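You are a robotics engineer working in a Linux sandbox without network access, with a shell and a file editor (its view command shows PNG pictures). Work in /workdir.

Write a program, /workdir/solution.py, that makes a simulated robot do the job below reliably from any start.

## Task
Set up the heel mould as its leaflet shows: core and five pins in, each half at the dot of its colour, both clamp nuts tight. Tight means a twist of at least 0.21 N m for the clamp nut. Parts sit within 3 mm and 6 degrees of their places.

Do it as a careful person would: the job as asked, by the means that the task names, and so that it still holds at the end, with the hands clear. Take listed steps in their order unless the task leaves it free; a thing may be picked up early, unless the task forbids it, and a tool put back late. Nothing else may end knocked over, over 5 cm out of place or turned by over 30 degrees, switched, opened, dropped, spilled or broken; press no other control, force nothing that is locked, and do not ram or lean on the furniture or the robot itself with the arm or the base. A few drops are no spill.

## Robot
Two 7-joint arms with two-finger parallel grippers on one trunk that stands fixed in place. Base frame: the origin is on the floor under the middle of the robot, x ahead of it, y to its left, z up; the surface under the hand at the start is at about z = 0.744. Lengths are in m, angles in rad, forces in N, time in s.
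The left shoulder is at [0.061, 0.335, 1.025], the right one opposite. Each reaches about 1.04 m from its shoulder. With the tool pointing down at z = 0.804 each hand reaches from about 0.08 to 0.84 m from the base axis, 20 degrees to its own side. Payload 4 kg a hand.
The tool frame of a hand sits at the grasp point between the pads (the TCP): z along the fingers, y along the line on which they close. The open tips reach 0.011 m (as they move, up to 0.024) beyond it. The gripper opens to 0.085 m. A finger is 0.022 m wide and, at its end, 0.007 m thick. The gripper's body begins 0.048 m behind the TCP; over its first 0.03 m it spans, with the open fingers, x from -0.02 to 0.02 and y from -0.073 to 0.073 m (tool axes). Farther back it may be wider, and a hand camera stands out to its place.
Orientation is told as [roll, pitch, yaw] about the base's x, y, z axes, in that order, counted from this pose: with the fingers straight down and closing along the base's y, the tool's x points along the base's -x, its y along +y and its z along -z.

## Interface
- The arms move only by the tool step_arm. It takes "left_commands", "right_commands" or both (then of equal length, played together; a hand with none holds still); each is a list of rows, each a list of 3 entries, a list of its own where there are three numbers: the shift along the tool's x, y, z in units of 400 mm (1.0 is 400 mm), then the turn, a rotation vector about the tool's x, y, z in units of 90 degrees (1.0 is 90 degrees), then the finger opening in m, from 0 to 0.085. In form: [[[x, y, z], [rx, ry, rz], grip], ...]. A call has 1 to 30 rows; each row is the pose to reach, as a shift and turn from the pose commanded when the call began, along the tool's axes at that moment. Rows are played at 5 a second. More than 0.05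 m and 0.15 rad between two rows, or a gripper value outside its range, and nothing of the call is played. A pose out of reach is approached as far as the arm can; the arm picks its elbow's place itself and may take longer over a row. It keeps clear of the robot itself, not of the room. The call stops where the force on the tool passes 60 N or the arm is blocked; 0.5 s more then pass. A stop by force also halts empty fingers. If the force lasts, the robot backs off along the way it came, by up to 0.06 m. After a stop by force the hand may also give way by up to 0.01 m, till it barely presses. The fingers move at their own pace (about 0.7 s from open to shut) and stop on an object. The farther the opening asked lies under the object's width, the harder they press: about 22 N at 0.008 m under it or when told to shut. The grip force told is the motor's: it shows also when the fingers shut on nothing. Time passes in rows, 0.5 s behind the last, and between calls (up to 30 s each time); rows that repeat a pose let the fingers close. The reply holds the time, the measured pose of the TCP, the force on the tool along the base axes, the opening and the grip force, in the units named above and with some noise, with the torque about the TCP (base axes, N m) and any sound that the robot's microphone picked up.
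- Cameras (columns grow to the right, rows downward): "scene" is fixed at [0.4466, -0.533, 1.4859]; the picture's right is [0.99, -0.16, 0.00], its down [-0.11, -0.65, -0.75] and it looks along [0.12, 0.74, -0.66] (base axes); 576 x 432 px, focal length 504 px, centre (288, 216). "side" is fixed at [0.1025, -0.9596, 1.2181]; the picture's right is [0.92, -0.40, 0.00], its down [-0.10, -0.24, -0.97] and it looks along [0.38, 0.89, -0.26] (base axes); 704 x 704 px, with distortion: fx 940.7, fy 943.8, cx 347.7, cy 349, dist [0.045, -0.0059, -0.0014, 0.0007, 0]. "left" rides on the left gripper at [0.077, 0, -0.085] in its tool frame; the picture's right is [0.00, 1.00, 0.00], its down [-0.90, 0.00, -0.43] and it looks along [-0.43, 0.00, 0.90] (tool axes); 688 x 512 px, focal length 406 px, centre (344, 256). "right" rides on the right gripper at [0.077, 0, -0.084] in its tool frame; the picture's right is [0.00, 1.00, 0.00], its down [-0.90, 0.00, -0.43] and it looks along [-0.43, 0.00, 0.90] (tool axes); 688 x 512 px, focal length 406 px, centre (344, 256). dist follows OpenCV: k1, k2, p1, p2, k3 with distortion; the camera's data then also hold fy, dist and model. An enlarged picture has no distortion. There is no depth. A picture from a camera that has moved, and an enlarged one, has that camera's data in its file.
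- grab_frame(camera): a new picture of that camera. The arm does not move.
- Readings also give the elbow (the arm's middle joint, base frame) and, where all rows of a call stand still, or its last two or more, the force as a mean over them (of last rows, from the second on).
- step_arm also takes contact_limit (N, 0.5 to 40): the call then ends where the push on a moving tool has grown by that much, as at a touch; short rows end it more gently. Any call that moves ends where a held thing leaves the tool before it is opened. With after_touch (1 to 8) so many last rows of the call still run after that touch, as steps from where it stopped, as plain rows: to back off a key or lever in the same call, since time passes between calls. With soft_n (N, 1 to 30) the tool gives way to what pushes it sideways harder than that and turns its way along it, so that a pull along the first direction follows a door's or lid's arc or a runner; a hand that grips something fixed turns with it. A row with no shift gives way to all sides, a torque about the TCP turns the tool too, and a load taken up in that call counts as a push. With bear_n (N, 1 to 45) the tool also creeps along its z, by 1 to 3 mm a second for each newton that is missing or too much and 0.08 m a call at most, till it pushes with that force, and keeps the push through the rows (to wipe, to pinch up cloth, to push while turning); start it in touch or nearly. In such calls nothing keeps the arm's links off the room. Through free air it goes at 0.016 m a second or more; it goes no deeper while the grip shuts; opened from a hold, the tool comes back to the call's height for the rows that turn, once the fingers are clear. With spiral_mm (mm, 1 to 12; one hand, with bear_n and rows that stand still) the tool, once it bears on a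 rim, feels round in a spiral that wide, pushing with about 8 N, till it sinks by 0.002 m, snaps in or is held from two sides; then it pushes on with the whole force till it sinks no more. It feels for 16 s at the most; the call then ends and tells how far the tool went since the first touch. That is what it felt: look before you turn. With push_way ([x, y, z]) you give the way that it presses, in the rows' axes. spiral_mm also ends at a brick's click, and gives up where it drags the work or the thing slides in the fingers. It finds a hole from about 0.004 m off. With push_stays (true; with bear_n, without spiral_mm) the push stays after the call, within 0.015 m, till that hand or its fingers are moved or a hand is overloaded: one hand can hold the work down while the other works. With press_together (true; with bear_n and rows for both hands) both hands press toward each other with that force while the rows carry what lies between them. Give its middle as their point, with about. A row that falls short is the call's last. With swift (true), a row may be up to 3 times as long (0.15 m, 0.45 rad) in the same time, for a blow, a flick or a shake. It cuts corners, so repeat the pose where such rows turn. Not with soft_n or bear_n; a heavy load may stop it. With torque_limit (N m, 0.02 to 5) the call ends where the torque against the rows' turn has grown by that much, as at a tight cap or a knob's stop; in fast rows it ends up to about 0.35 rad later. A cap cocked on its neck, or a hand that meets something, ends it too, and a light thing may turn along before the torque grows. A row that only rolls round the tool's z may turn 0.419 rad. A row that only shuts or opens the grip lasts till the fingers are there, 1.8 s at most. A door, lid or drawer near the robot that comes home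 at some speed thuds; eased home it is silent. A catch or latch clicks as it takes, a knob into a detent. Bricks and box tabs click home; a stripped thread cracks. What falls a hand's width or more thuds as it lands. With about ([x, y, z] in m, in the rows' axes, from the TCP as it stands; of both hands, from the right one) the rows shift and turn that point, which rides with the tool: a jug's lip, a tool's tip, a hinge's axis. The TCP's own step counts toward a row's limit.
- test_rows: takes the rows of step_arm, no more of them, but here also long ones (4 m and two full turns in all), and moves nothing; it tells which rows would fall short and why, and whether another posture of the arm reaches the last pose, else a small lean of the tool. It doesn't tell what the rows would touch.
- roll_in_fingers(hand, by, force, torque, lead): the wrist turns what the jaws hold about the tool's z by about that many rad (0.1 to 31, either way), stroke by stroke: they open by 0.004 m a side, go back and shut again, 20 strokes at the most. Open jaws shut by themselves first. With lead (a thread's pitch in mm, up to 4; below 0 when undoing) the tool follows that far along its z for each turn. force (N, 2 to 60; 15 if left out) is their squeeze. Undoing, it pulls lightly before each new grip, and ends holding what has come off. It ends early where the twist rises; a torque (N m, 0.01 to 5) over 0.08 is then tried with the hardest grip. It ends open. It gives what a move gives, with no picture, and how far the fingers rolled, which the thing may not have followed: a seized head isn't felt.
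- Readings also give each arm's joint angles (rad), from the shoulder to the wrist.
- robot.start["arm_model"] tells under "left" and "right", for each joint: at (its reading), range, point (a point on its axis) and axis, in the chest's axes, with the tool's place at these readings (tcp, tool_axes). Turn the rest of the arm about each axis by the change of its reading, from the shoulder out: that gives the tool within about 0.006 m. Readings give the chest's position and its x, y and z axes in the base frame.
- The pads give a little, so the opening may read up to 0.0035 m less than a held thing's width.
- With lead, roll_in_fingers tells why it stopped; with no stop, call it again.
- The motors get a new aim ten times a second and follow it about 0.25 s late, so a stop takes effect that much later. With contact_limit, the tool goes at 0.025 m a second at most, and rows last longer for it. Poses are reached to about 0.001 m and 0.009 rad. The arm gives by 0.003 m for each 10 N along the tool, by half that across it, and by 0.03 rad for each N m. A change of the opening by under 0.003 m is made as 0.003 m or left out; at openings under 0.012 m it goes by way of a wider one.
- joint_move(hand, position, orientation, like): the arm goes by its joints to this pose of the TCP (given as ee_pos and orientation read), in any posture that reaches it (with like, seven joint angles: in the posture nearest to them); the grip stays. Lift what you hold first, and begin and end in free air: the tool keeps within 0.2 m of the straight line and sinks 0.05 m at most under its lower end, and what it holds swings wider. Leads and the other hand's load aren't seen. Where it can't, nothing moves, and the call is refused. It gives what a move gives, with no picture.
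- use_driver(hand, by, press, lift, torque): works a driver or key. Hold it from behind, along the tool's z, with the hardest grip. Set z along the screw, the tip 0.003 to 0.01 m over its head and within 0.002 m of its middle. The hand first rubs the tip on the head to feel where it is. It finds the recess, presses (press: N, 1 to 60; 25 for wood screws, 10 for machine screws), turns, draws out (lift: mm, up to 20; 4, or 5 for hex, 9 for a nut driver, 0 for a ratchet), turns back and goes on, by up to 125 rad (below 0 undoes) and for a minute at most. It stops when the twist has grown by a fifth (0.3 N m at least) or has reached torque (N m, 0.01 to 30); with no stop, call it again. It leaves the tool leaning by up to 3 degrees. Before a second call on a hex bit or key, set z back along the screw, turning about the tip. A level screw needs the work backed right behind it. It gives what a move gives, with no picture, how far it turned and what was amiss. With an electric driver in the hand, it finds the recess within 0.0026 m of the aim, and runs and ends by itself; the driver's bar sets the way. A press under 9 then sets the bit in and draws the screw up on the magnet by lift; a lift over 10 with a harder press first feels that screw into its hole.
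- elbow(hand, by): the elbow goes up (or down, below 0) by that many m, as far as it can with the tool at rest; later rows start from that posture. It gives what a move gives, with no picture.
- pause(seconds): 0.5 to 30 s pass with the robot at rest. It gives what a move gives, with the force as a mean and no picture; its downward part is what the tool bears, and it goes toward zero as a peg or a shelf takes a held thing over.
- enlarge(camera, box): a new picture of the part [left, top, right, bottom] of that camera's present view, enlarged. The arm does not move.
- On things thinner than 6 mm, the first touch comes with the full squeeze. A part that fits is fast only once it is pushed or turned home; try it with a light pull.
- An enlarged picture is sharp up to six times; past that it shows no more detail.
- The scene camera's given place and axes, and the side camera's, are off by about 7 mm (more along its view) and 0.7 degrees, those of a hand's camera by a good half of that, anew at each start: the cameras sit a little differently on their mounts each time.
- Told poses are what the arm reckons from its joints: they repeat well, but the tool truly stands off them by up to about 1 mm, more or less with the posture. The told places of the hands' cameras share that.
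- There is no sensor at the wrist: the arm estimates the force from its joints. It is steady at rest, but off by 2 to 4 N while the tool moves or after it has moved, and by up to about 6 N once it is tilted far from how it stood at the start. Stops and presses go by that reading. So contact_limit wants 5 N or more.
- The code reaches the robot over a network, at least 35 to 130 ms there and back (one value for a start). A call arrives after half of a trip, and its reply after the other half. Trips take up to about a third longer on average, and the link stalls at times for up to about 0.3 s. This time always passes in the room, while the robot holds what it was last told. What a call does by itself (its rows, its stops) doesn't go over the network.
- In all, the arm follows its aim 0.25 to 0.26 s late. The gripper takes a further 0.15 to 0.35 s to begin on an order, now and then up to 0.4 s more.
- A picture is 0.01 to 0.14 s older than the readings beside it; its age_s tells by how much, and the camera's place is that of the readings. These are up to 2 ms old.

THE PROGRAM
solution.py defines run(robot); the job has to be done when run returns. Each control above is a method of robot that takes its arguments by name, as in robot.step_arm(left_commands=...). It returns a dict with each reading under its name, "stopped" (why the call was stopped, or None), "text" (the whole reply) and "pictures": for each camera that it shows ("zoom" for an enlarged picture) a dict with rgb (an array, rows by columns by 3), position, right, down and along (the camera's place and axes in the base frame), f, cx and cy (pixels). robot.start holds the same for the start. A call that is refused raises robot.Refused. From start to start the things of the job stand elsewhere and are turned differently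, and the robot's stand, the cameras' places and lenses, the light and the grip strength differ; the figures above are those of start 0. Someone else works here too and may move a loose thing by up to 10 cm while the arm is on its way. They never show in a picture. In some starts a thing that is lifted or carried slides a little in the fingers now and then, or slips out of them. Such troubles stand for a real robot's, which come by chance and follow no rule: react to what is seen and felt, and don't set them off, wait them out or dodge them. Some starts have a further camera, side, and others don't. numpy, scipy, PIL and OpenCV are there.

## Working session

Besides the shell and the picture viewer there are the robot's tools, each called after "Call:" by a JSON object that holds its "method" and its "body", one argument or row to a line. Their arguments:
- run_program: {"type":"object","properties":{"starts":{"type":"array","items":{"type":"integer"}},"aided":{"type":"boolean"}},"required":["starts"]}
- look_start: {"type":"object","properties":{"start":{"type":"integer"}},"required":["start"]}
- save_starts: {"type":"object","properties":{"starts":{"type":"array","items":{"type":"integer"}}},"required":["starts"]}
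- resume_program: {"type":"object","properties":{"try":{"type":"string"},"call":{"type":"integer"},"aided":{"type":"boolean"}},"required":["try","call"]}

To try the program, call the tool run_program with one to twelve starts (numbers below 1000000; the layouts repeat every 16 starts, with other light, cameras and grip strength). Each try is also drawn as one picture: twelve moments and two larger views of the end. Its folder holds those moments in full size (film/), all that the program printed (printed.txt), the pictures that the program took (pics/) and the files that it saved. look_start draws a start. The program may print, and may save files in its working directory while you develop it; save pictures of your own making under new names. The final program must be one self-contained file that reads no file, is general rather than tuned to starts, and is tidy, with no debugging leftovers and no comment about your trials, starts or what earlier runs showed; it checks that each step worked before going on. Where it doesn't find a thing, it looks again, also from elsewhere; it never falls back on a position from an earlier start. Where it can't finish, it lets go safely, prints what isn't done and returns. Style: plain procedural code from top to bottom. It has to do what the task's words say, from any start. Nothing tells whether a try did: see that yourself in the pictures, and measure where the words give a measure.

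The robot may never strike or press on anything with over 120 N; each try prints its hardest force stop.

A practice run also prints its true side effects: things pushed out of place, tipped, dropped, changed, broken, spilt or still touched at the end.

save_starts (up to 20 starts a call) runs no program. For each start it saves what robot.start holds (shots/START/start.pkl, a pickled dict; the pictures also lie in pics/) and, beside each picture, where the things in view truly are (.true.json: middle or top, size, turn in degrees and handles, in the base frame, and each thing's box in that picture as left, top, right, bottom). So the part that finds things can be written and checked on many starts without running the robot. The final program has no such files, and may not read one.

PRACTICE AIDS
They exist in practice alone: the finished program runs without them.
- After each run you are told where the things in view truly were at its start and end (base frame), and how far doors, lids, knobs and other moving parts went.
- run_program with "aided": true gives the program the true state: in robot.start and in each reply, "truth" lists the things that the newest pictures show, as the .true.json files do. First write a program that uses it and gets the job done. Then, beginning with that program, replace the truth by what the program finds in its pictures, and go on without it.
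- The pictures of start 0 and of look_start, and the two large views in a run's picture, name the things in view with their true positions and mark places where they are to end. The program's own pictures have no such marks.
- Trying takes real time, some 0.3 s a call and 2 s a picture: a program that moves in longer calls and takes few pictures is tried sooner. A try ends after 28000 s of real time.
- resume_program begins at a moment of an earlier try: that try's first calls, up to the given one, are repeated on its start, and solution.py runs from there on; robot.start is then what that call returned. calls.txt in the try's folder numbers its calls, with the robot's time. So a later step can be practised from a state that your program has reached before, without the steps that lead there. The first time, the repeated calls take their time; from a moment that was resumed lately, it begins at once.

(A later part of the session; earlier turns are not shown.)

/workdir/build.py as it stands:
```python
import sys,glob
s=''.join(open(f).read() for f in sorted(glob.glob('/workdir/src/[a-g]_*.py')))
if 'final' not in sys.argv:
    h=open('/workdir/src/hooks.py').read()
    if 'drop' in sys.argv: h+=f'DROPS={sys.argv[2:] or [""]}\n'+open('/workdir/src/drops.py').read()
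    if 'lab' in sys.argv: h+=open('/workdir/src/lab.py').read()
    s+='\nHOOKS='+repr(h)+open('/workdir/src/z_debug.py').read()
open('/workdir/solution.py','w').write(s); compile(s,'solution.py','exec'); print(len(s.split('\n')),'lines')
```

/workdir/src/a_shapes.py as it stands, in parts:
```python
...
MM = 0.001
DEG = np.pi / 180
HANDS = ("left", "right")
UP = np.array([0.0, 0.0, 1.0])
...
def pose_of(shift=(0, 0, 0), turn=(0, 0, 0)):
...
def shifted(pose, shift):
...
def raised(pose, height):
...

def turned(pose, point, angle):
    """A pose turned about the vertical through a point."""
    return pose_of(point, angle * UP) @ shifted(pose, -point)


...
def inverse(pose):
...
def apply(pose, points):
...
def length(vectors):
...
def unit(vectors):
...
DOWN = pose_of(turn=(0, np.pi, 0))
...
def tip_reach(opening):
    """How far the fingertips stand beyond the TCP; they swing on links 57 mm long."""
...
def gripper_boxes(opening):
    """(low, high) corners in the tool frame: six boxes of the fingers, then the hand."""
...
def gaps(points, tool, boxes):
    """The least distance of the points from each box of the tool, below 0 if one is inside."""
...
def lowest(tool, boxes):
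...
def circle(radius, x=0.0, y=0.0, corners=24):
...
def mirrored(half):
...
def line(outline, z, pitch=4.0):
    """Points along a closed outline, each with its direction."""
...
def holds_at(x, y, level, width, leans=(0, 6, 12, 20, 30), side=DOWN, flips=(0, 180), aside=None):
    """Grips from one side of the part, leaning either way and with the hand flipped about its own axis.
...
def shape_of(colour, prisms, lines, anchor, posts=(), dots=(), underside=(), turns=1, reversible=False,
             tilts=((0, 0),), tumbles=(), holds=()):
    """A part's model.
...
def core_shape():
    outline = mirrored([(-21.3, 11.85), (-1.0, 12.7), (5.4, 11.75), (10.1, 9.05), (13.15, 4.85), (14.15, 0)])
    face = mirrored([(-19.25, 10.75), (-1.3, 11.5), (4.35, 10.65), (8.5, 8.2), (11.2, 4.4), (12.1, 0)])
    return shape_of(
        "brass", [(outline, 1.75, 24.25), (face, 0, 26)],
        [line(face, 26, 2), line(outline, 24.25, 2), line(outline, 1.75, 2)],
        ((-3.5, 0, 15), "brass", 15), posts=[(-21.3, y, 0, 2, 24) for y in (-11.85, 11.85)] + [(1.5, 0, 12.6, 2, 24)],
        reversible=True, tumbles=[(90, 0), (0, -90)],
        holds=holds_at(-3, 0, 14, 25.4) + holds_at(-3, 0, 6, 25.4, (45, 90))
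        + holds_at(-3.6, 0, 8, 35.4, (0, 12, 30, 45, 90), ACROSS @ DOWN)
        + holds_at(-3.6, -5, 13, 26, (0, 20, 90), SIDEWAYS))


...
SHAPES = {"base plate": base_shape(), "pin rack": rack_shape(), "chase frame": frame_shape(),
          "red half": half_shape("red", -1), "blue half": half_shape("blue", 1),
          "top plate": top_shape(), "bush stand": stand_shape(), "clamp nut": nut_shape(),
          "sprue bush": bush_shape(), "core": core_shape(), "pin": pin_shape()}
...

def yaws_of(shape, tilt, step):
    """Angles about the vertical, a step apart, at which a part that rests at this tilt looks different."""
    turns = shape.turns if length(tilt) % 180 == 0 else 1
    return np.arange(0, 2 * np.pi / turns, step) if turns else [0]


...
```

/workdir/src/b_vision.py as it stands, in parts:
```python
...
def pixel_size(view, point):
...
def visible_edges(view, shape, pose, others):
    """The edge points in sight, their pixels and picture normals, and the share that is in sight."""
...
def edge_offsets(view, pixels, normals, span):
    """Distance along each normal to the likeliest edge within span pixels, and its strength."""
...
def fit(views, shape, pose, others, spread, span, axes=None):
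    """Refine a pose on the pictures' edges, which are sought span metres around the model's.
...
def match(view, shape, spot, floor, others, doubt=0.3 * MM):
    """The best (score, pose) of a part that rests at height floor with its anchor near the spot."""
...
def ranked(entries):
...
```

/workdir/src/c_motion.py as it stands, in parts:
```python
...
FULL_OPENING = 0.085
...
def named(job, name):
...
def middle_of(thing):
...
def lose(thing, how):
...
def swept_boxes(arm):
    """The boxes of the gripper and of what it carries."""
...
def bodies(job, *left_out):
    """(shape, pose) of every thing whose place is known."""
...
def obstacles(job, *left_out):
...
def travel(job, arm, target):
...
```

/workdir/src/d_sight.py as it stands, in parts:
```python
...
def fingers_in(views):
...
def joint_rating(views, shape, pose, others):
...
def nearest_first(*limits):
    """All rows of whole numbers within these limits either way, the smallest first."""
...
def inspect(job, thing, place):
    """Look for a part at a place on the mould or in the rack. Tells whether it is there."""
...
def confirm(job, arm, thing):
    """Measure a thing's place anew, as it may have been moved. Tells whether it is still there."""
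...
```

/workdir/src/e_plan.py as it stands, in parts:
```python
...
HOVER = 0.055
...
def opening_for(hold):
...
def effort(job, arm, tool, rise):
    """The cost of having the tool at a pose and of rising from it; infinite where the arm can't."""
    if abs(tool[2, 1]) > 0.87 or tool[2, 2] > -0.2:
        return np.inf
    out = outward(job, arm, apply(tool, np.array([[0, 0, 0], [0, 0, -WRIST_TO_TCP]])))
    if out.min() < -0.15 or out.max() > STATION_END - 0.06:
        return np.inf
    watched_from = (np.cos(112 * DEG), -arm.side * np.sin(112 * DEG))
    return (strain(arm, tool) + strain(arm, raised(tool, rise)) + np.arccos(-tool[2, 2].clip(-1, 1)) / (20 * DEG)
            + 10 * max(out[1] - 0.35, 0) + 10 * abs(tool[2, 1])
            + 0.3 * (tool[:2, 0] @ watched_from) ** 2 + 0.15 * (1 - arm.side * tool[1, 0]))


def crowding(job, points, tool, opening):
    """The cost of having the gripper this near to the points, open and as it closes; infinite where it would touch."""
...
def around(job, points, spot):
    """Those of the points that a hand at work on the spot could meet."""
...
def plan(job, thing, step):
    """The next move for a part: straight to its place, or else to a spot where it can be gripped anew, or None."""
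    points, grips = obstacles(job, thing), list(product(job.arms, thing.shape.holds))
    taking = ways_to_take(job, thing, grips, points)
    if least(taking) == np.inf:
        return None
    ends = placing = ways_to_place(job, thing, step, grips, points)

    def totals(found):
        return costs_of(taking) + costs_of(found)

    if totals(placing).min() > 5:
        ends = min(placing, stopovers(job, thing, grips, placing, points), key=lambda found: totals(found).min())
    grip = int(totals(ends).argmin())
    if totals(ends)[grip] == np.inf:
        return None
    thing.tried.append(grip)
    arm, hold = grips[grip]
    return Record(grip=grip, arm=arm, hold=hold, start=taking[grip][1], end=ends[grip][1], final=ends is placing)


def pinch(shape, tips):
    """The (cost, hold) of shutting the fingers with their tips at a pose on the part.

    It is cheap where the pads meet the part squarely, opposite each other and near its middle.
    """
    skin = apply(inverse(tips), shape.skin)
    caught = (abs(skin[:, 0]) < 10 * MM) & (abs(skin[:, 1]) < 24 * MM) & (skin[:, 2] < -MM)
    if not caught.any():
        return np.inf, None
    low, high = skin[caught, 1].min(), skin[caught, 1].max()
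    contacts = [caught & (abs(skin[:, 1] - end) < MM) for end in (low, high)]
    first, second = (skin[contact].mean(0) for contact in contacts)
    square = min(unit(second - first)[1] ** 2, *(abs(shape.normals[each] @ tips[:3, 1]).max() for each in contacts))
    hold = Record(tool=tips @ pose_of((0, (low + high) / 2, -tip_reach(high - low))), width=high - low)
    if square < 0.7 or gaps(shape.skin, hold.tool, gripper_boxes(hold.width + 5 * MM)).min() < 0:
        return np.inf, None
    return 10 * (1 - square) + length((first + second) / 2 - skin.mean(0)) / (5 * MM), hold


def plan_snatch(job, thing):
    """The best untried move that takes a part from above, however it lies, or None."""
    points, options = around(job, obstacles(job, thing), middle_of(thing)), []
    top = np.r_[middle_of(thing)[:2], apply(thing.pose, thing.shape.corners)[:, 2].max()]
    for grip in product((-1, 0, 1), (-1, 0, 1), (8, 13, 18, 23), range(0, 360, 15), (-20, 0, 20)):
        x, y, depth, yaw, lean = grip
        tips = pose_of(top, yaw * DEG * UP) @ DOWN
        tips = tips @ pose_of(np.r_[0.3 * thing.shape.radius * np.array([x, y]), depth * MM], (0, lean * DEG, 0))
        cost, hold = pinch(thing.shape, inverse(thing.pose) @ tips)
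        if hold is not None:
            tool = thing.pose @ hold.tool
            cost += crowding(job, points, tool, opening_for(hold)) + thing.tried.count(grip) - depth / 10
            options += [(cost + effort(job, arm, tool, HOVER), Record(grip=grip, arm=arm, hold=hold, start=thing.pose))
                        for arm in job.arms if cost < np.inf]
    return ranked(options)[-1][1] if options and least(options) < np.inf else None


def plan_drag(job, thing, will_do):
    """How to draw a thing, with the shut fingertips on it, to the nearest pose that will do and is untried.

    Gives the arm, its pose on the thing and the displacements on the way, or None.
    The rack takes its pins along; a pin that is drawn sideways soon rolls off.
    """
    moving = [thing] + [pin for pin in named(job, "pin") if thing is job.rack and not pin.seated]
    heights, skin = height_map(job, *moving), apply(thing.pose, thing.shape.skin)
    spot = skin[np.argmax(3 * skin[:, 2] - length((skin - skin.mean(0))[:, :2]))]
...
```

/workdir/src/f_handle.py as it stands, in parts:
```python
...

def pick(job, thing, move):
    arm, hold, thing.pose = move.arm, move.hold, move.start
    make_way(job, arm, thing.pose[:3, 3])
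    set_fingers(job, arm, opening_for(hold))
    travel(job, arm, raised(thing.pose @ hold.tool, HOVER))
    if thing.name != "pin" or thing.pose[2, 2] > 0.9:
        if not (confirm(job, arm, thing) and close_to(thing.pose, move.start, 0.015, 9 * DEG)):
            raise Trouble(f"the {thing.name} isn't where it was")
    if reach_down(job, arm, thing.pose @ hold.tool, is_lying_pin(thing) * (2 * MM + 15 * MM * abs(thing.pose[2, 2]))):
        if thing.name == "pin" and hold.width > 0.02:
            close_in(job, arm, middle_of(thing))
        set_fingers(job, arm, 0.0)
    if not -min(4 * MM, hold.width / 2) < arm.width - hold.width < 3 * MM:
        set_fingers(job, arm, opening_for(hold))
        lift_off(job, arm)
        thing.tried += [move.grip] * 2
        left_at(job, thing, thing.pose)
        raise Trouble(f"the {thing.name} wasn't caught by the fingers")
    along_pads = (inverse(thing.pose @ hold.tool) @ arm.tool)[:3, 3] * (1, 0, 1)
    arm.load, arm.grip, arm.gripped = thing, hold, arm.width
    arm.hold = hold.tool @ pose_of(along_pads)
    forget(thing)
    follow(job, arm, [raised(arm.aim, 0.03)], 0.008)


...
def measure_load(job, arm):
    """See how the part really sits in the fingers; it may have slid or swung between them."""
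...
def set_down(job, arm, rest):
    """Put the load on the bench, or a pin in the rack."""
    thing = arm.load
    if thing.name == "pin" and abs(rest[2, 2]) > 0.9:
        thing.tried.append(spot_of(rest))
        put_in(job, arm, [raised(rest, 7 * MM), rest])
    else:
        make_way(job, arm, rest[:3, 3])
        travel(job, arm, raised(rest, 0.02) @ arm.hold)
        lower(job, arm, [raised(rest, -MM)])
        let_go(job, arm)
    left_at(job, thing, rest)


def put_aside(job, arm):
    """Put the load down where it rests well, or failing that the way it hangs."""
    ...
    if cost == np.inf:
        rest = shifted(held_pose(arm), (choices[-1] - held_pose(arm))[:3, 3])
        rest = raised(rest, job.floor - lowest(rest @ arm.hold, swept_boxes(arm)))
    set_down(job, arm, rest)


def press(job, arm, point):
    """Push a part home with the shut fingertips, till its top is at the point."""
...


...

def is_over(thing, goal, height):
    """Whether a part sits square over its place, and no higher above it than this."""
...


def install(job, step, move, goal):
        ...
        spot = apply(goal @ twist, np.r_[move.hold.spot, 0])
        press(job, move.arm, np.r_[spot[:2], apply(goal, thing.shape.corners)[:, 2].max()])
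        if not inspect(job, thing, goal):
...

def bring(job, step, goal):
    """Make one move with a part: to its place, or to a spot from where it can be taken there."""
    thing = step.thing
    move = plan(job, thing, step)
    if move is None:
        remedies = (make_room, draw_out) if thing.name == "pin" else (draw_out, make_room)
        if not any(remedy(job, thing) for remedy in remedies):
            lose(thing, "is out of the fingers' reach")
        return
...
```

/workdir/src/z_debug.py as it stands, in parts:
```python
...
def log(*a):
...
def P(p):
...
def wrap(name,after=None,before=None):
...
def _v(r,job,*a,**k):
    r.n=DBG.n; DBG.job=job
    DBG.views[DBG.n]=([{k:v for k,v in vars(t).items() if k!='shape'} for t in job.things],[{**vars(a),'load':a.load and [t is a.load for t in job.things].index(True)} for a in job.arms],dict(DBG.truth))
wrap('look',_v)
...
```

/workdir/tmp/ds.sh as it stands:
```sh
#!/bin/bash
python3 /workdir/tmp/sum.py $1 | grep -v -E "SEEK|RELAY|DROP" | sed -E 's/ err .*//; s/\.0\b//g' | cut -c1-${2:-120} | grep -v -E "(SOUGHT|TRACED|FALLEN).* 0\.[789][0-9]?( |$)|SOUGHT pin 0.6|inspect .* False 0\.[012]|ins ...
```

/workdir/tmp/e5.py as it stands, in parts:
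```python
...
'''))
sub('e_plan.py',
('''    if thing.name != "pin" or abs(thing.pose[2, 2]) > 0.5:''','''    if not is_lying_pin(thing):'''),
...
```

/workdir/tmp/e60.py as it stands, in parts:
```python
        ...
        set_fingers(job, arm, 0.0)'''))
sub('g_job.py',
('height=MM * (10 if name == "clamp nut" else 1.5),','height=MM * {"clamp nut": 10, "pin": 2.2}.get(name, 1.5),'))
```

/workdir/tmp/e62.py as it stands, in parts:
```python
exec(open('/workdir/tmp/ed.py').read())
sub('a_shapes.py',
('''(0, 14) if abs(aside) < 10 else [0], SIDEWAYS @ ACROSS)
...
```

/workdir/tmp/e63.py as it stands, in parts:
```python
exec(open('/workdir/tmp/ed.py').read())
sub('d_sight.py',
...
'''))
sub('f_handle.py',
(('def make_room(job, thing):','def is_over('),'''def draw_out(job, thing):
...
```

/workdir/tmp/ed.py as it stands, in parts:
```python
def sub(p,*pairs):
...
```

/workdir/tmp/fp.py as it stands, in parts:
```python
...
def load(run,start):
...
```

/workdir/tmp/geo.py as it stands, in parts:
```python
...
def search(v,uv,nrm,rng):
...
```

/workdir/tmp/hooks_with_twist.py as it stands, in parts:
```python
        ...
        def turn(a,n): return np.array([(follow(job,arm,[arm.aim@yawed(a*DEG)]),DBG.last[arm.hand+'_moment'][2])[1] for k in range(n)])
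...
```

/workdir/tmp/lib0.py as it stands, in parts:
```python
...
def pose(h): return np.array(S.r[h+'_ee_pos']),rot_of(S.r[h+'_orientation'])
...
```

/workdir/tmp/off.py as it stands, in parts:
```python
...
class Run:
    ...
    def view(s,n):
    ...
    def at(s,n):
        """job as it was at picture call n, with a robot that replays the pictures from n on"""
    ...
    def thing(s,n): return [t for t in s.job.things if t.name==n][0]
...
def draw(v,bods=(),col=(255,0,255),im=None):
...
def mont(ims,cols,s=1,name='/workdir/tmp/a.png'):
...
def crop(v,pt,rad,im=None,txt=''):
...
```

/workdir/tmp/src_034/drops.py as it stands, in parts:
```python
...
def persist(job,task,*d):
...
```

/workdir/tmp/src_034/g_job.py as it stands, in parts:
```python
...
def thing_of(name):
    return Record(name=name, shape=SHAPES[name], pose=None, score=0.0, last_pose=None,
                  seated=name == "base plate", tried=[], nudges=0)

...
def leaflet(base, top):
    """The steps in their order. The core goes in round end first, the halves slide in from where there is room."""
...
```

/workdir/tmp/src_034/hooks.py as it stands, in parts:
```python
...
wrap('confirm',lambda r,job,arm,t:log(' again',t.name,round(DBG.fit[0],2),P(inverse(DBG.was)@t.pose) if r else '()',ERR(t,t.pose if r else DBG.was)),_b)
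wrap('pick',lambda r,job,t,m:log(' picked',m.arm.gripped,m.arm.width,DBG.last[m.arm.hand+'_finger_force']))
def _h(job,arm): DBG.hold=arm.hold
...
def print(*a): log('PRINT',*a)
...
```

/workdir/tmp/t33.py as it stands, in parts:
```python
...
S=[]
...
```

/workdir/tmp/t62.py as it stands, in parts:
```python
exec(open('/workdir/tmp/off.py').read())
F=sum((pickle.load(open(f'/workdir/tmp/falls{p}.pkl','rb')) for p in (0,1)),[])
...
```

```bash
cd /workdir && export OMP_NUM_THREADS=1 OPENBLAS_NUM_THREADS=1; cat > tmp/e1.py <<'EOF'
exec(open('/workdir/tmp/ed.py').read())
sub('a_shapes.py',('''def turned(pose, point, angle):''','''def backed(tool, distance):
    """A tool pose drawn back upwards, along the faces of the pads."""
    return shifted(tool, distance * unit(UP - tool[2, 1] * tool[:3, 1]))


def turned(pose, point, angle):'''))
sub('e_plan.py',
('''abs(tool[2, 1]) > 0.87''','''abs(tool[2, 1]) > 0.7'''),
(('''def pinch(shape, tips):''','''def plan_drag('''),'''def pinch(shape, tips):
    """The (cost, hold) of shutting the fingers with their tips at a pose on the part.

    It is cheap where the pads meet the part squarely, opposite each other and near its middle.
    """
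    skin, span = apply(inverse(tips), shape.skin), max(hold.width for hold in shape.holds) / 2 + 0.01
    caught = (abs(skin[:, 0]) < 0.01) & (abs(skin[:, 1]) < span) & (skin[:, 2] < -MM)
    would_hang_on_edge = shape.radius > 0.06 and abs(tips[2, 1]) > 0.5
    if would_hang_on_edge or not caught.any():
        return np.inf, None
    low, high = skin[caught, 1].min(), skin[caught, 1].max()
    contacts = [caught & (abs(skin[:, 1] - end) < MM) for end in (low, high)]
    first, second = (skin[contact].mean(0) for contact in contacts)
    square = min(unit(second - first)[1] ** 2, *(abs(shape.normals[each] @ tips[:3, 1]).max() for each in contacts))
    hold = Record(tool=tips @ pose_of((0, (low + high) / 2, -tip_reach(high - low))), width=high - low)
    if square < 0.7 or gaps(shape.skin, hold.tool, gripper_boxes(hold.width + 5 * MM)).min() < 0:
        return np.inf, None
    return 10 * (1 - square) + length((first + second) / 2 - skin.mean(0)) / (5 * MM), hold


def plan_lift(job, thing):
    """The best move that takes a part from above, however it lies, or None. A kind of grip tried before is dearer."""
    points, options = around(job, obstacles(job, thing), middle_of(thing)), [(np.inf, None)]
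    top, apart = np.r_[middle_of(thing)[:2], top_of(thing.shape, thing.pose)], 0.3 * thing.shape.radius
    for (x, y), depth, yaw, lean in product(nearest_first(1, 1), (8, 13, 18, 23, 30), range(0, 360, 15), (-20, 0, 20)):
        tips = pose_of(top, yaw * DEG * UP) @ DOWN @ pose_of((x * apart, y * apart, depth * MM), (0, lean * DEG, 0))
        cost, hold = pinch(thing.shape, inverse(thing.pose) @ tips)
        if hold is not None and opening_for(hold) < FULL_OPENING:
            tool, kind = thing.pose @ hold.tool, (yaw % 180 // 45, round(hold.width, 2))
            cost += crowding(job, points, tool, opening_for(hold)) + 2 * thing.tried.count(kind) - depth / 10
            options += [(cost + effort(job, arm, tool, HOVER), Record(grip=kind, arm=arm, hold=hold, start=thing.pose))
                        for arm in job.arms]
    return min(options, key=lambda option: option[0])[1]


'''),
('''    thing.tried.append(grip)
    arm, hold = grips[grip]
''','''    arm, hold = grips[grip]
'''))
sub('a_shapes.py',('''def yaws_of(''','''def top_of(shape, pose):
    return apply(pose, shape.corners)[:, 2].max()


def yaws_of('''))
sub('f_handle.py',
('''def pick(job, thing, move):
    arm, hold, thing.pose = move.arm, move.hold, move.start
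''','''def pick(job, thing, move, slack=3.5 * MM):
    """Grip a part and lift it. slack: how far its width between the fingers may be from the one expected."""
    arm, hold, thing.pose = move.arm, move.hold, move.start
    thing.tried.append(move.grip)
'''),
('''    if not -min(4 * MM, hold.width / 2) < arm.width - hold.width < 3 * MM:
''','''    if arm.opening or arm.width < 2 * MM or abs(arm.width + 0.5 * MM - hold.width) > slack:
'''),
('''        thing.tried += [move.grip] * 2
''','''        thing.tried += [move.grip] * 2
        thing.misses += 1
'''),
('''        travel(job, arm, raised(rest, 0.02) @ arm.hold)''','''        travel(job, arm, raised(rest, 0.03) @ arm.hold)'''),
('''        rest = raised(rest, job.floor - lowest(rest @ arm.hold, swept_boxes(arm)))''','''        rest = raised(rest, job.floor - 8 * MM - lowest(rest @ arm.hold, swept_boxes(arm)))'''),
('''def press(job, arm, point):''','''def lift_out(job, thing):
    """Take a part that none of its usual grips suits by any other, into the open. Tells whether there was a way."""
    move = plan_lift(job, thing)
    if move is not None:
        pick(job, thing, move, 0.015)
        put_aside(job, move.arm)
    return move is not None


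def press(job, arm, point):'''),
('''np.r_[spot[:2], apply(goal, thing.shape.corners)[:, 2].max()]''','''np.r_[spot[:2], top_of(thing.shape, goal)]'''),
('''def is_over(thing, goal, height):''','''def free_up(job, thing):
    """Do something about a part that can't be gripped as it lies, taking the remedies in turn."""
    remedies = (lift_out, make_room, draw_out) if thing.name == "pin" else (lift_out, draw_out, make_room)
    thing.misses = 0
    for remedy in sorted(remedies, key=lambda remedy: thing.tried.count(remedy) // 2):
        thing.tried.append(remedy)
        if remedy(job, thing):
            return
    lose(thing, "is out of the fingers' reach")


def is_over(thing, goal, height):'''),
(('''    thing = step.thing
    move = plan(job, thing, step)''','''    pick(job, thing, move)
    if move.final'''),'''    thing = step.thing
    move = plan(job, thing, step) if thing.misses < 3 else None
    if move is None:
        free_up(job, thing)
        return
'''))
sub('g_job.py',('tried=[], nudges=0','tried=[], misses=0, nudges=0'))
EOF
python3 tmp/e1.py && python3 build.py; for g in osmesa egl; do MUJOCO_GL=$g python3 -c "
import mujoco
m=mujoco.MjModel.from_xml_string('<mujoco><worldbody><geom size=\"1\"/></worldbody></mujoco>');r=mujoco.Renderer(m);print('ok')" 2>&1 | tail -1; done; grep -n "^229\|^230" runs/035_start42/calls.txt | cut -c1-100
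```

```text
2163 lines
AttributeError: 'NoneType' object has no attribute 'glGetError'
AttributeError: 'NoneType' object has no attribute 'eglQueryString'
229:229 330.0 s enlarge
230:230 345.7 s step_arm
```

Call:
{"method": "run_program", "body": {
  "starts": [42],
  "aided": true
}}

```text
start 42: the program ran to its end; ended at 1436 s after 684 calls; force stops 0; side effects: none; picture: runs/036_start42/film.png
truly, at the start (base frame, m): pocket core middle [0.606, 0.065, 0.746], turned 80.0 degrees; core pin middle [0.726, 0.004, 0.752], turned -81.0 degrees; core pin middle [0.731, -0.028, 0.752], turned -81.0 degrees; core pin middle [0.736, -0.06, 0.752], turned -81.0 degrees; core pin middle [0.741, -0.091, 0.752], turned -81.0 degrees; core pin middle [0.746, -0.123, 0.752], turned -81.0 degrees; chase frame middle [0.599, -0.283, 0.739], turned -8.0 degrees; red dot mould half middle [0.532, 0.176, 0.745], turned 94.0 degrees; blue dot mould half middle [0.702, 0.168, 0.745], turned 35.0 degrees; top plate middle [0.617, 0.294, 0.739], turned 8.0 degrees; sprue bush middle [0.488, -0.36, 0.745], turned 115.0 degrees; clamp nut middle [0.432, -0.124, 0.741], turned -91.0 degrees; clamp nut middle [0.42, -0.226, 0.741], turned 101.0 degrees; red block heel middle [0.49, -0.489, 0.755], turned -84.0 degrees; red block heel middle [0.575, -0.497, 0.755], turned -116.0 degrees; gold trim plate middle [0.647, -0.435, 0.736], turned -81.0 degrees
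truly, at the end (base frame, m): pocket core middle [0.596, -0.074, 0.756], turned -97.0 degrees; core pin middle [0.593, -0.099, 0.757], turned 174.0 degrees; core pin middle [0.61, -0.091, 0.758], turned -96.0 degrees; core pin middle [0.578, -0.087, 0.758], turned -126.0 degrees; core pin middle [0.58, -0.055, 0.758], turned -81.0 degrees; core pin middle [0.615, -0.059, 0.758], turned -66.0 degrees; chase frame middle [0.595, -0.077, 0.761], turned -96.0 degrees; red dot mould half middle [0.574, -0.075, 0.767], turned -96.0 degrees; blue dot mould half middle [0.615, -0.079, 0.767], turned -96.0 degrees; top plate middle [0.595, -0.077, 0.787], turned 84.0 degrees; sprue bush middle [0.596, -0.077, 0.794], turned -96.0 degrees; clamp nut middle [0.602, -0.013, 0.803], turned -161.0 degrees; clamp nut middle [0.589, -0.142, 0.803], turned 99.0 degrees; red block heel middle [0.49, -0.489, 0.755], turned -84.0 degrees; red block heel middle [0.575, -0.497, 0.755], turned -116.0 degrees; gold trim plate middle [0.647, -0.435, 0.736], turned -81.0 degrees
```

```bash
cd /workdir && grep -v -E "visit|joint 6" runs/036_start42/log.txt | sed -n 19,48p | cut -c1-170; tmp/ds.sh 36 | tail -8
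```

```text
[137 181s] PLAN core right final 0.0254 (606.7 65.7 769.9 | 0.0 -0.0 -100.1) (595.4 -74.7 780.0 | 0.0 0.0 83.6)
[145 198s]  again core 0.6 (0.5 2.1 -0.0 | 0.0 0.0 0.2) err [-1.4  1.  -0.7] tilt 0 yaw 80.0
[148 204s]  picked 0.0255 0.0255 34.1
[157 214s]  load core 0.81 (0.0 0.1 0.4 | 0.1 0.1 -1.2)  err [-0.5 -1.1 -0.8] tilt 10 yaw -95.0
[158 216s]  steered (0.2 0.2 0.0 | 0.2 -0.1 -0.1)
[159 220s]  lowered (0.1 -0.0 0.4 | -0.1 0.2 -0.1) [2.1, -0.7, -0.6]
[165 223s]  inspect core True 0.86 (0.4 -0.1 -0.1 | 0.1 0.1 -0.5) err [-0.7 -0.5 -0.7] tilt 0 yaw -97.0
[165 223s] PLAN pin right final 0.004 (744.6 -123.7 783.2 | 0.0 -6.0 53.8) (614.6 -60.1 795.8 | 0.0 -6.0 68.6)
[168 228s]  again pin 0.88 (-0.1 -0.4 0.0 | 0.0 0.0 0.0) err [-0.6 -0.4  0.3] tilt 0 yaw -81.0
[171 235s]  picked 0.0041 0.0041 29.9
[176 237s]  load pin 0.64 (-0.2 -0.1 -0.5 | -0.4 -0.4 0.1)  err [ 0.1 -0.3 -0.5] tilt 0 yaw -66.0
[180 243s]  steered (-0.1 -0.6 -0.4 | -0.1 -0.1 -0.0)
[181 244s]  lowered (0.2 -0.1 -0.6 | -0.1 -0.1 -0.0) [1.7, -0.2, 1.1]
[187 256s]  pressed
[191 256s]  inspect pin True 0.9 (0.6 0.1 -0.1 | 0.6 -0.1 0.0) err [-0.3 -1.  -0.7] tilt 1 yaw -66.0
[191 256s] PLAN pin right final 0.004 (739.5 -91.6 783.2 | 0.0 6.0 -171.2) (579.1 -55.6 795.8 | 0.0 6.0 -171.4)
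[196 264s]  again pin 0.92 (-0.4 -1.2 0.0 | -0.0 0.0 -0.0) err [-0.6  0.8  0.3] tilt 0 yaw -81.0
[199 271s]  picked 0.0041 0.0041 29.8
[204 273s]  load pin 0.87 (1.1 0.1 -1.0 | -0.0 -1.2 0.0)  err [0.1 0.3 0.2] tilt 0 yaw -81.0
[206 276s]  steered (0.0 -0.5 0.3 | -0.2 0.2 0.0)
[207 278s]  lowered (-0.3 0.2 -0.2 | 0.3 -0.1 0.0) [1.9, 0.2, 0.8]
[213 289s]  pressed
[217 289s]  inspect pin True 0.83 (-0.1 -0.3 -0.3 | -1.0 0.9 -0.0) err [-0.1  0.4 -0.9] tilt 0 yaw -81.0
[217 289s] PLAN pin right final 0.004 (734.6 -60.0 783.2 | 0.0 6.0 -171.2) (592.9 -98.8 795.8 | 0.0 6.0 68.6)
[220 294s]  again pin 0.83 (-0.1 -0.2 0.0 | 0.0 0.0 -0.0) err [-0.6 -0.7  0.3] tilt 0 yaw -81.0
[223 300s] PRINT Setback: the pin slipped out of the fingers.
[223 300s]  SEEK pin [735. -60.  35.]
[224 301s]   < step_arm stopped in row 1 (right hand): the held thing left the tool; the commanded pose is now the measured one | stopped in row 1 (right hand): the held 
[224 301s] PRINT Setback: the right hand was stopped on its way.
[224 301s]  SEEK pin [735. -60.  35.]
   [224 301s] PRINT Setback: the right hand was stopped on its way.
   [325 428s] load pin 0.79 (0.8 0 -0.5 | 0 -4 0.1) SLID
   [373 504s] load red half 0.55 (0 0 0 | 0 0 0)
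   [391 532s] < step_arm stopped in row 4 (left hand): the held thing left the tool
   [391 532s] PRINT Setback: the blue half slipped out of the fingers.
   [412 573s] < step_arm heard: thud / stopped in row 6 (left hand): the held thing left the tool
   [412 573s] PRINT Setback: the blue half slipped out of the fingers.
   [539 794s] load clamp nut 0.91 (-0.2 -0.1 -1.1 | -0.2 0.6 -3.8) SLID
```

```bash
cd /workdir && export OMP_NUM_THREADS=1 OPENBLAS_NUM_THREADS=1; cat > src/lab.py <<'EOF'
def run(robot):
    d='/workdir/runs/035_start42/'; j=pickle.load(open(d+'job.pkl','rb')); S=pickle.load(open(d+'states.pkl','rb'))
    T,A,_=S[max(k for k in S if k<=229)]
    job=Record(robot=robot,floor=j.floor,clutter=j.clutter,room=j.room,things=[Record(**{**vars(thing_of(t['name'])),**t}) for t in T],arms=[Record(**{**a,'load':None}) for a in A],stations=[])
    job.base,job.rack=named(job,'base plate')+named(job,'pin rack'); steps=leaflet(job.base,*named(job,'top plate'))
    t=named(job,'core')[0]; t.pose=pose_of(MM*np.array((596.9,-57.6,759.2)),Rotation.from_euler('xyz',(-89.6,42.4,174.4),degrees=True).as_rotvec())
    print(persist(job,fit_part,steps[0]))
EOF
cat >> src/hooks.py <<'EOF'
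wrap('plan_lift',lambda m,job,t:log(' LIFT',t.name,m and (m.arm.hand,round(m.hold.width*1e3,1),P(m.start@m.hold.tool@DOWN))))
EOF
python3 build.py lab; python3 tmp/sh.py 36 42 145 371-373 d s0.7 c2; grep -h " again " runs/03[1356]_start*/log.txt | sed -E 's/.*again ([a-z ]+) ([0-9.]+) .*/\1:\2/' | python3 -c "
import sys,collections
D=collections.defaultdict(list)
for l in sys.stdin: a,b=l.split(':'); D[a].append(float(b))
for a in D: print(a,len(D[a]),sorted(D[a])[:8])"; grep -h " inspect .* True" runs/03[1356]_start*/log.txt | sed -E 's/.*inspect ([a-z ]+) True ([0-9.]+) .*/\1:\2/' | python3 -c "
import sys,collections
D=collections.defaultdict(list)
for l in sys.stdin: a,b=l.split(':'); D[a].append(float(b))
for a in D: print('insp',a,len(D[a]),sorted(D[a])[:8])"
```

```text
2163 lines
core 30 [0.05, 0.6, 0.64, 0.65, 0.67, 0.68, 0.7, 0.71]
pin 117 [0.7, 0.74, 0.77, 0.78, 0.79, 0.79, 0.79, 0.79]
chase frame 24 [0.93, 0.96, 0.96, 0.96, 0.96, 0.96, 0.96, 0.96]
red half 29 [0.15, 0.3, 0.81, 0.84, 0.86, 0.86, 0.87, 0.88]
blue half 34 [0.75, 0.75, 0.78, 0.78, 0.8, 0.84, 0.84, 0.85]
top plate 25 [0.67, 0.83, 0.87, 0.89, 0.91, 0.96, 0.97, 0.97]
sprue bush 31 [0.85, 0.85, 0.85, 0.86, 0.86, 0.87, 0.87, 0.88]
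clamp nut 48 [0.92, 0.93, 0.93, 0.95, 0.96, 0.97, 0.97, 0.97]
pin rack 25 [0.82, 0.87, 0.87, 0.9, 0.91, 0.91, 0.91, 0.93]
bush stand 1 [0.85]
insp core 22 [0.74, 0.75, 0.82, 0.84, 0.84, 0.84, 0.84, 0.84]
insp pin 130 [0.58, 0.66, 0.66, 0.68, 0.68, 0.68, 0.71, 0.71]
insp chase frame 22 [0.93, 0.96, 0.96, 0.96, 0.96, 0.96, 0.97, 0.97]
insp red half 22 [0.91, 0.92, 0.94, 0.94, 0.94, 0.94, 0.94, 0.94]
insp blue half 22 [0.91, 0.92, 0.92, 0.93, 0.94, 0.94, 0.94, 0.94]
insp top plate 22 [0.84, 0.9, 0.91, 0.91, 0.91, 0.91, 0.91, 0.92]
insp sprue bush 22 [0.57, 0.73, 0.89, 0.91, 0.91, 0.92, 0.92, 0.92]
insp clamp nut 170 [0.79, 0.85, 0.91, 0.93, 0.93, 0.94, 0.94, 0.95]
```

View /workdir/tmp/a.png

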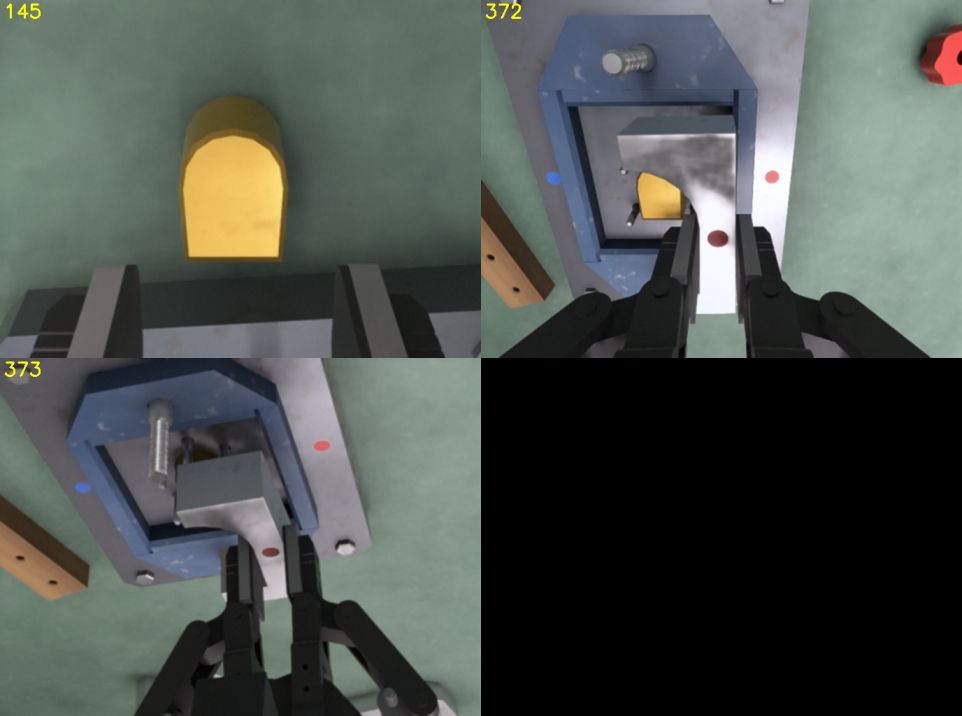

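Call:
{"method": "resume_program", "body": {
  "try": "035_start42",
  "call": 229,
  "aided": true
}}

```text
start 42: the program crashed; ended at 347 s after 8 calls; force stops 0; side effects: hm core is still touched; picture: runs/037_start42/film.png
truly, at the start (base frame, m): pocket core middle [0.606, 0.065, 0.746], turned 80.0 degrees; core pin middle [0.726, 0.004, 0.752], turned -81.0 degrees; core pin middle [0.731, -0.028, 0.752], turned -81.0 degrees; core pin middle [0.736, -0.06, 0.752], turned -81.0 degrees; core pin middle [0.741, -0.091, 0.752], turned -81.0 degrees; core pin middle [0.746, -0.123, 0.752], turned -81.0 degrees; chase frame middle [0.599, -0.283, 0.739], turned -8.0 degrees; red dot mould half middle [0.532, 0.176, 0.745], turned 94.0 degrees; blue dot mould half middle [0.702, 0.168, 0.745], turned 35.0 degrees; top plate middle [0.617, 0.294, 0.739], turned 8.0 degrees; sprue bush middle [0.488, -0.36, 0.745], turned 115.0 degrees; clamp nut middle [0.432, -0.124, 0.741], turned -91.0 degrees; clamp nut middle [0.42, -0.226, 0.741], turned 101.0 degrees; red block heel middle [0.49, -0.489, 0.755], turned -84.0 degrees; red block heel middle [0.575, -0.497, 0.755], turned -116.0 degrees; gold trim plate middle [0.647, -0.435, 0.736], turned -81.0 degrees
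truly, at the end (base frame, m): pocket core middle [0.6, -0.07, 0.794], turned 149.0 degrees; core pin middle [0.726, 0.004, 0.752], turned -81.0 degrees; core pin middle [0.731, -0.028, 0.752], turned -81.0 degrees; core pin middle [0.736, -0.06, 0.752], turned -81.0 degrees; core pin middle [0.741, -0.091, 0.752], turned -81.0 degrees; core pin middle [0.746, -0.123, 0.752], turned -81.0 degrees; chase frame middle [0.599, -0.283, 0.739], turned -8.0 degrees; red dot mould half middle [0.532, 0.176, 0.745], turned 94.0 degrees; blue dot mould half middle [0.702, 0.168, 0.745], turned 35.0 degrees; top plate middle [0.617, 0.294, 0.739], turned 8.0 degrees; sprue bush middle [0.488, -0.36, 0.745], turned 115.0 degrees; clamp nut middle [0.432, -0.124, 0.741], turned -91.0 degrees; clamp nut middle [0.42, -0.226, 0.741], turned 101.0 degrees; core pin rack middle [0.736, -0.06, 0.74], turned -81.0 degrees; bush stand middle [0.738, -0.203, 0.742], turned -96.0 degrees; red block heel middle [0.49, -0.489, 0.755], turned -84.0 degrees
Traceback (most recent call last):
  File "solution.py", line 2162, in run
    open('log.txt','w').write('\n'.join(DBG.log)+'\n'); pickle.dump(DBG.calls,open('calls.pkl','wb')); pickle.dump(DBG.views,open('states.pkl','wb'))
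                                                                                                       ~~~~~~~~~~~^^^^^^^^^^^^^^^^^^^^^^^^^^^^^^^^^^^
_pickle.PicklingError: Can't pickle <function lift_out at 0x7f8ab2ef2480>: import of module '<run_path>' failed
```

```bash
cd /workdir && cat runs/037_start42/log.txt | cut -c1-300; cat runs/037_start42/printed.txt | head -3
```

```text
[0 330s]  LIFT core ('left', np.float64(35.8), '(598.4 -70.4 782.2 | 0.0 -0.0 150.0)')
[5 340s]  again core 0.68 (-0.6 0.5 -0.6 | 0.1 0.1 0.4) err [-0.   0.8 -0.3] tilt 90 yaw 174.0
[8 347s] CRASH w:2147 < lift_out:1839 < free_up:1899 < bring:1928 < fit_part:2047 < persist:2077 < run:42 < run:2158 TypeError('<lambda>() takes 4 positional arguments but 5 were given')
[8 347s] PRINT CRASH TypeError('<lambda>() takes 4 positional arguments but 5 were given')
[8 347s] cpu 3 rss 133
Traceback (most recent call last):
```

```bash
cd /workdir && export OMP_NUM_THREADS=1 OPENBLAS_NUM_THREADS=1; python3 - <<'EOF'
exec(open('/workdir/tmp/ed.py').read())
sub('hooks.py',("wrap('pick',lambda r,job,t,m:","wrap('pick',lambda r,job,t,m,*a:"))
sub('z_debug.py',("if k!='shape'}","if k not in('shape','tried')}"))
EOF
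python3 build.py lab; cat > tmp/t64.py <<'EOF'
exec(open('/workdir/tmp/off.py').read())
S=[]
for d in sorted(glob.glob('/workdir/runs/03[1356]_start*/log.txt')):
    run,start=map(int,re.search(r'(\d+)_start(\d+)',d).groups()); r=None
    for l in open(d):
        m=re.match(r'\[(\d+) .* again core (0\.[5-9]\d?)',l)
        if m:
            r=r or Run(run,start); n=int(m[1]); j=r.at(n); t=r.thing('core'); v=r.view(n)
            confirm(j,j.arms[HANDS.index(r.C[n][1]['camera'])],t); S.append((t.score,v,t.pose,bodies(j,t)))
S=ranked(S)[::-1]; ims=[]
for s,v,p,o in S[:6]:
    sh=SHAPES['core']; pts,px,nm,_=visible_edges(v,sh,p,o); sl=0.6+0.25*MM/pixel_size(v,pts.mean(0)); off,stg=edge_offsets(v,px,nm,2.5*sl); im=draw(v)
    for (x,y),a,b in zip(px,off,stg): cv2.circle(im,(int(x*8),int(y*8)),8,(255,0,0) if b<5 else (0,0,255) if abs(a)>sl else (0,255,0),-1,cv2.LINE_AA,3)
    ims.append(crop(v,apply(p,sh.middle),.024,im,round(s,2)))
mont(ims,3,.65); pickle.dump([(v,p) for s,v,p,o in S],open('/workdir/tmp/cores.pkl','wb'))
EOF
python3 tmp/t64.py
```

```text
2163 lines
```

View /workdir/tmp/a.png

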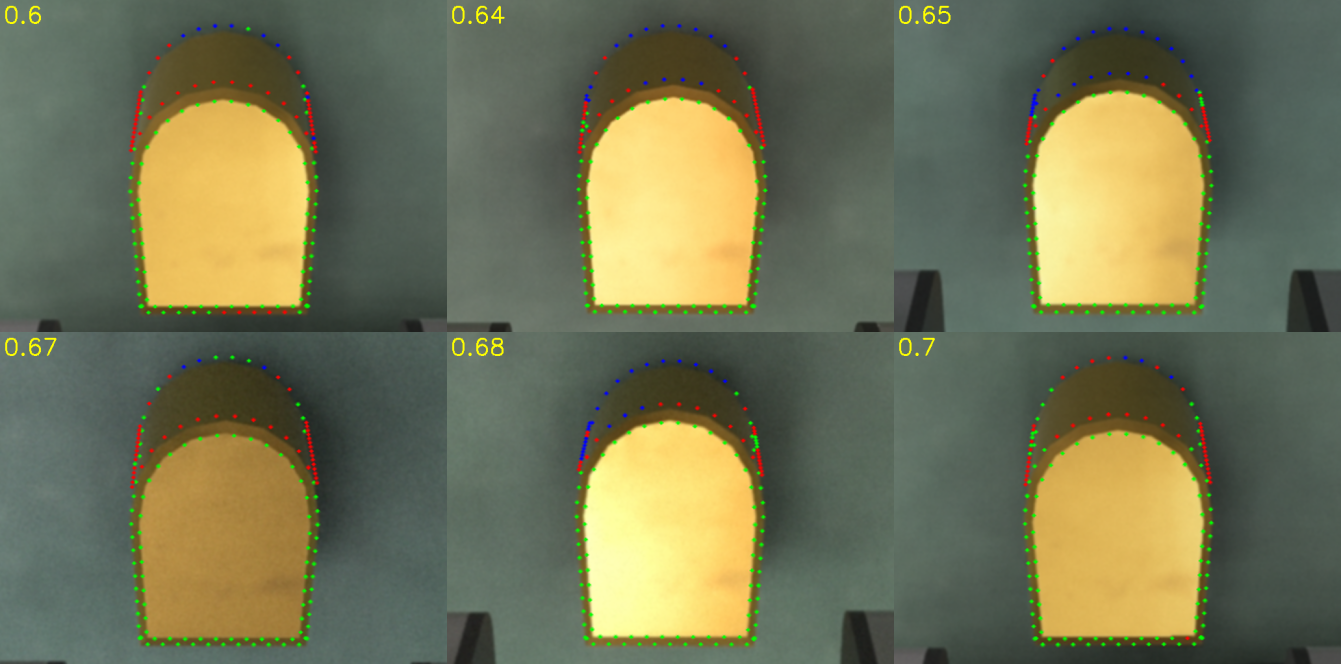

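Call:
{"method": "resume_program", "body": {
  "try": "035_start42",
  "call": 229,
  "aided": true
}}

```text
start 42: the program ran to its end; ended at 434 s after 66 calls; force stops 0; side effects: none; picture: runs/038_start42/film.png
truly, at the start (base frame, m): pocket core middle [0.606, 0.065, 0.746], turned 80.0 degrees; core pin middle [0.726, 0.004, 0.752], turned -81.0 degrees; core pin middle [0.731, -0.028, 0.752], turned -81.0 degrees; core pin middle [0.736, -0.06, 0.752], turned -81.0 degrees; core pin middle [0.741, -0.091, 0.752], turned -81.0 degrees; core pin middle [0.746, -0.123, 0.752], turned -81.0 degrees; chase frame middle [0.599, -0.283, 0.739], turned -8.0 degrees; red dot mould half middle [0.532, 0.176, 0.745], turned 94.0 degrees; blue dot mould half middle [0.702, 0.168, 0.745], turned 35.0 degrees; top plate middle [0.617, 0.294, 0.739], turned 8.0 degrees; sprue bush middle [0.488, -0.36, 0.745], turned 115.0 degrees; clamp nut middle [0.432, -0.124, 0.741], turned -91.0 degrees; clamp nut middle [0.42, -0.226, 0.741], turned 101.0 degrees; red block heel middle [0.49, -0.489, 0.755], turned -84.0 degrees; red block heel middle [0.575, -0.497, 0.755], turned -116.0 degrees; gold trim plate middle [0.647, -0.435, 0.736], turned -81.0 degrees
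truly, at the end (base frame, m): pocket core middle [0.596, -0.074, 0.756], turned -96.0 degrees; core pin middle [0.726, 0.004, 0.752], turned -81.0 degrees; core pin middle [0.731, -0.028, 0.752], turned -81.0 degrees; core pin middle [0.736, -0.06, 0.752], turned -81.0 degrees; core pin middle [0.741, -0.091, 0.752], turned -81.0 degrees; core pin middle [0.746, -0.123, 0.752], turned -81.0 degrees; chase frame middle [0.599, -0.283, 0.739], turned -8.0 degrees; red dot mould half middle [0.532, 0.176, 0.745], turned 94.0 degrees; blue dot mould half middle [0.702, 0.168, 0.745], turned 35.0 degrees; top plate middle [0.617, 0.294, 0.739], turned 8.0 degrees; sprue bush middle [0.488, -0.36, 0.745], turned 115.0 degrees; clamp nut middle [0.432, -0.124, 0.741], turned -91.0 degrees; clamp nut middle [0.42, -0.226, 0.741], turned 101.0 degrees; core pin rack middle [0.736, -0.06, 0.74], turned -81.0 degrees; bush stand middle [0.738, -0.203, 0.742], turned -96.0 degrees; red block heel middle [0.49, -0.489, 0.755], turned -84.0 degrees
```

```bash
cd /workdir && export OMP_NUM_THREADS=1 OPENBLAS_NUM_THREADS=1; cat > tmp/t65.py <<'EOF'
exec(open('/workdir/tmp/off.py').read())
V=[([v],p,[]) for v,p in pickle.load(open('/workdir/tmp/cores.pkl','rb'))][:20]
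_bf=best_fit
def best_fit(views,shape,g,others,*a):
    s,p=_bf(views,shape,g,others,*a); V.append((views,p,others+fingers_in(views))); return s,p
for run,start in [(35,s) for s in (45,43,32,33,35)]+[(33,s) for s in (34,39,40,44,46)]:
    r=Run(run,start)
    for l in open(r.d+'/log.txt'):
        m=re.match(r'\[(\d+) .* inspect core True',l)
        if m:
            j=r.at(int(m[1])-3); inspect(j,r.thing('core'),j.base.pose@pose_of((0,0,-.012)))
def shp(a,b,c,e,rad,cx,h,ch):
    outline = mirrored([(-21.3, 11.85), (-1.0, 12.7), (5.4-.3*a, 11.75-a), (10.1-.7*b, 9.05-.7*b), (13.15-c, 4.85-.3*c), (14.15-e, 0)])
    face = mirrored([(-19.25, 10.75), (-1.3, 11.5), (4.35, 10.65), (8.5, 8.2), (11.2, 4.4), (12.1, 0)])
    return shape_of("brass", [(outline, ch, h-ch), (face, 0, h)],[line(face, h, 2), line(outline, h-ch, 2), line(outline, ch, 2)],
        ((-3.5, 0, 15), "brass", 15), posts=[(-21.3, y, 0, 2, 24) for y in (-11.85, 11.85)] + [(cx, 0, rad, 2, 24)],reversible=True)
def ev(x):
    s=shp(*x); return np.array([joint_rating(v,s,fit(v,s,p,o,[MM,MM,.5*MM,.001,.001,.02],MM),o) for v,p,o in V])
x=np.array([0,0,0,0,12.6,1.5,26,1.75]); b=ev(x); print(len(V),b[:20].mean(),b[20:].mean(),b.min())
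x=np.array([.3,.5,.6,.6,12.3,1.,26,1.75]); b=ev(x); print(b[:20].mean(),b[20:].mean(),b.min())
for st in (.4,.2):
    for i in range(8):
        for sg in (1,-1):
            while True:
                y=x.copy(); y[i]+=sg*st; c=ev(y)
                if c.mean()>b.mean()+.001: x,b=y,c
                else: break
    print(x,b[:20].mean(),b[20:].mean(),b.min(),flush=True)
EOF
time python3 tmp/t65.py
```

```text
30 0.7814364075660706 0.8523832573622663 0.5803596377372742
0.9528186112642288 0.9327186016994202 0.8836601869478469
[-0.1   0.5   1.    0.6  11.9   1.   26.    1.75] 0.9590113282203674 0.9551796793251697 0.8760637640953064
[ 0.1   0.5   0.8   0.8  11.9   1.   26.    1.75] 0.9744982272386551 0.9583869021561734 0.9036973118782043
real	0m24.490s
user	0m23.346s
sys	0m0.224s
```

```bash
cd /workdir && export OMP_NUM_THREADS=1 OPENBLAS_NUM_THREADS=1; python3 - <<'EOF'
exec(open('/workdir/tmp/ed.py').read())
sub('a_shapes.py',("(5.4, 11.75), (10.1, 9.05), (13.15, 4.85), (14.15, 0)","(5.35, 11.65), (9.75, 8.7), (12.35, 4.6), (13.35, 0)"),
("[(1.5, 0, 12.6, 2, 24)]","[(1.0, 0, 11.9, 2, 24)]"),("holds_at(-3.6, 0, 8, 35.4,","holds_at(-4, 0, 8, 34.7,"),("holds_at(-3.6, -5, 13, 26,","holds_at(-4, -5, 13, 26,"))
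EOF
cat > tmp/t64.py <<'EOF'
exec(open('/workdir/tmp/off.py').read())
S=[]; _bf=best_fit; got=[]
def best_fit(views,shape,g,others,*a):
    s,p=_bf(views,shape,g,others,*a); got.append((s,views,shape,p,others+fingers_in(views))); return s,p
L=[]
for d in sorted(glob.glob('/workdir/runs/03[1356]_start*/log.txt')):
    run,start=map(int,re.search(r'(\d+)_start(\d+)',d).groups())
    for l in open(d):
        m=re.match(r'\[(\d+) \d+s\]  (again|load|inspect) ([a-z ]+?) (True )?(0\.[5-9]\d?)',l)
        if m: L.append((float(m[5]),m[2],m[3],run,start,int(m[1])))
ims=[]
for want in sys.argv[1:]:
    kind,name,cnt=want.split(':')
    for s,k,nm_,run,start,n in sorted(x for x in L if x[1]==kind and name in x[2])[:int(cnt)]:
        r=Run(run,start); sh=SHAPES[nm_]; got.clear(); n0=n if k=='again' else n-(3 if sh.radius<.03 else 1); j=r.at(n0)
        if k=='again':
            a=j.arms[HANDS.index(r.C[n][1]['camera'])]; t=min((t for t in named(j,nm_) if t.pose is not None),key=lambda t:length(middle_of(t)-a.tool[:3,3])); confirm(j,a,t)
        elif k=='load': measure_load(j,[a for a in j.arms if a.load][0])
        else:
            st=[x for x in leaflet(j.base,r.thing('top plate')) if x.name==nm_][0]; inspect(j,r.thing(nm_),st.host.pose@st.goal)
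        s,views,sh,p,o=ranked(got)[0]
        for v in views:
            pts,px,nm,_=visible_edges(v,sh,p,o); im=draw(v)
            if len(pts):
                sl=0.6+0.25*MM/pixel_size(v,pts.mean(0)); off,stg=edge_offsets(v,px,nm,2.5*sl)
                for (x,y),a,b in zip(px,off,stg): cv2.circle(im,(int(x*8),int(y*8)),10,(255,0,0) if b<5 else (0,0,255) if abs(a)>sl else (0,255,0),-1,cv2.LINE_AA,3)
            ims.append(crop(v,apply(p,sh.middle),sh.radius,im,f'{k} {s:.2f}'))
mont(ims,3,.65)
EOF
python3 tmp/t64.py again:half:3 load:half:1 again:bush:2 inspect:bush:1
```

```text
(no output)
```

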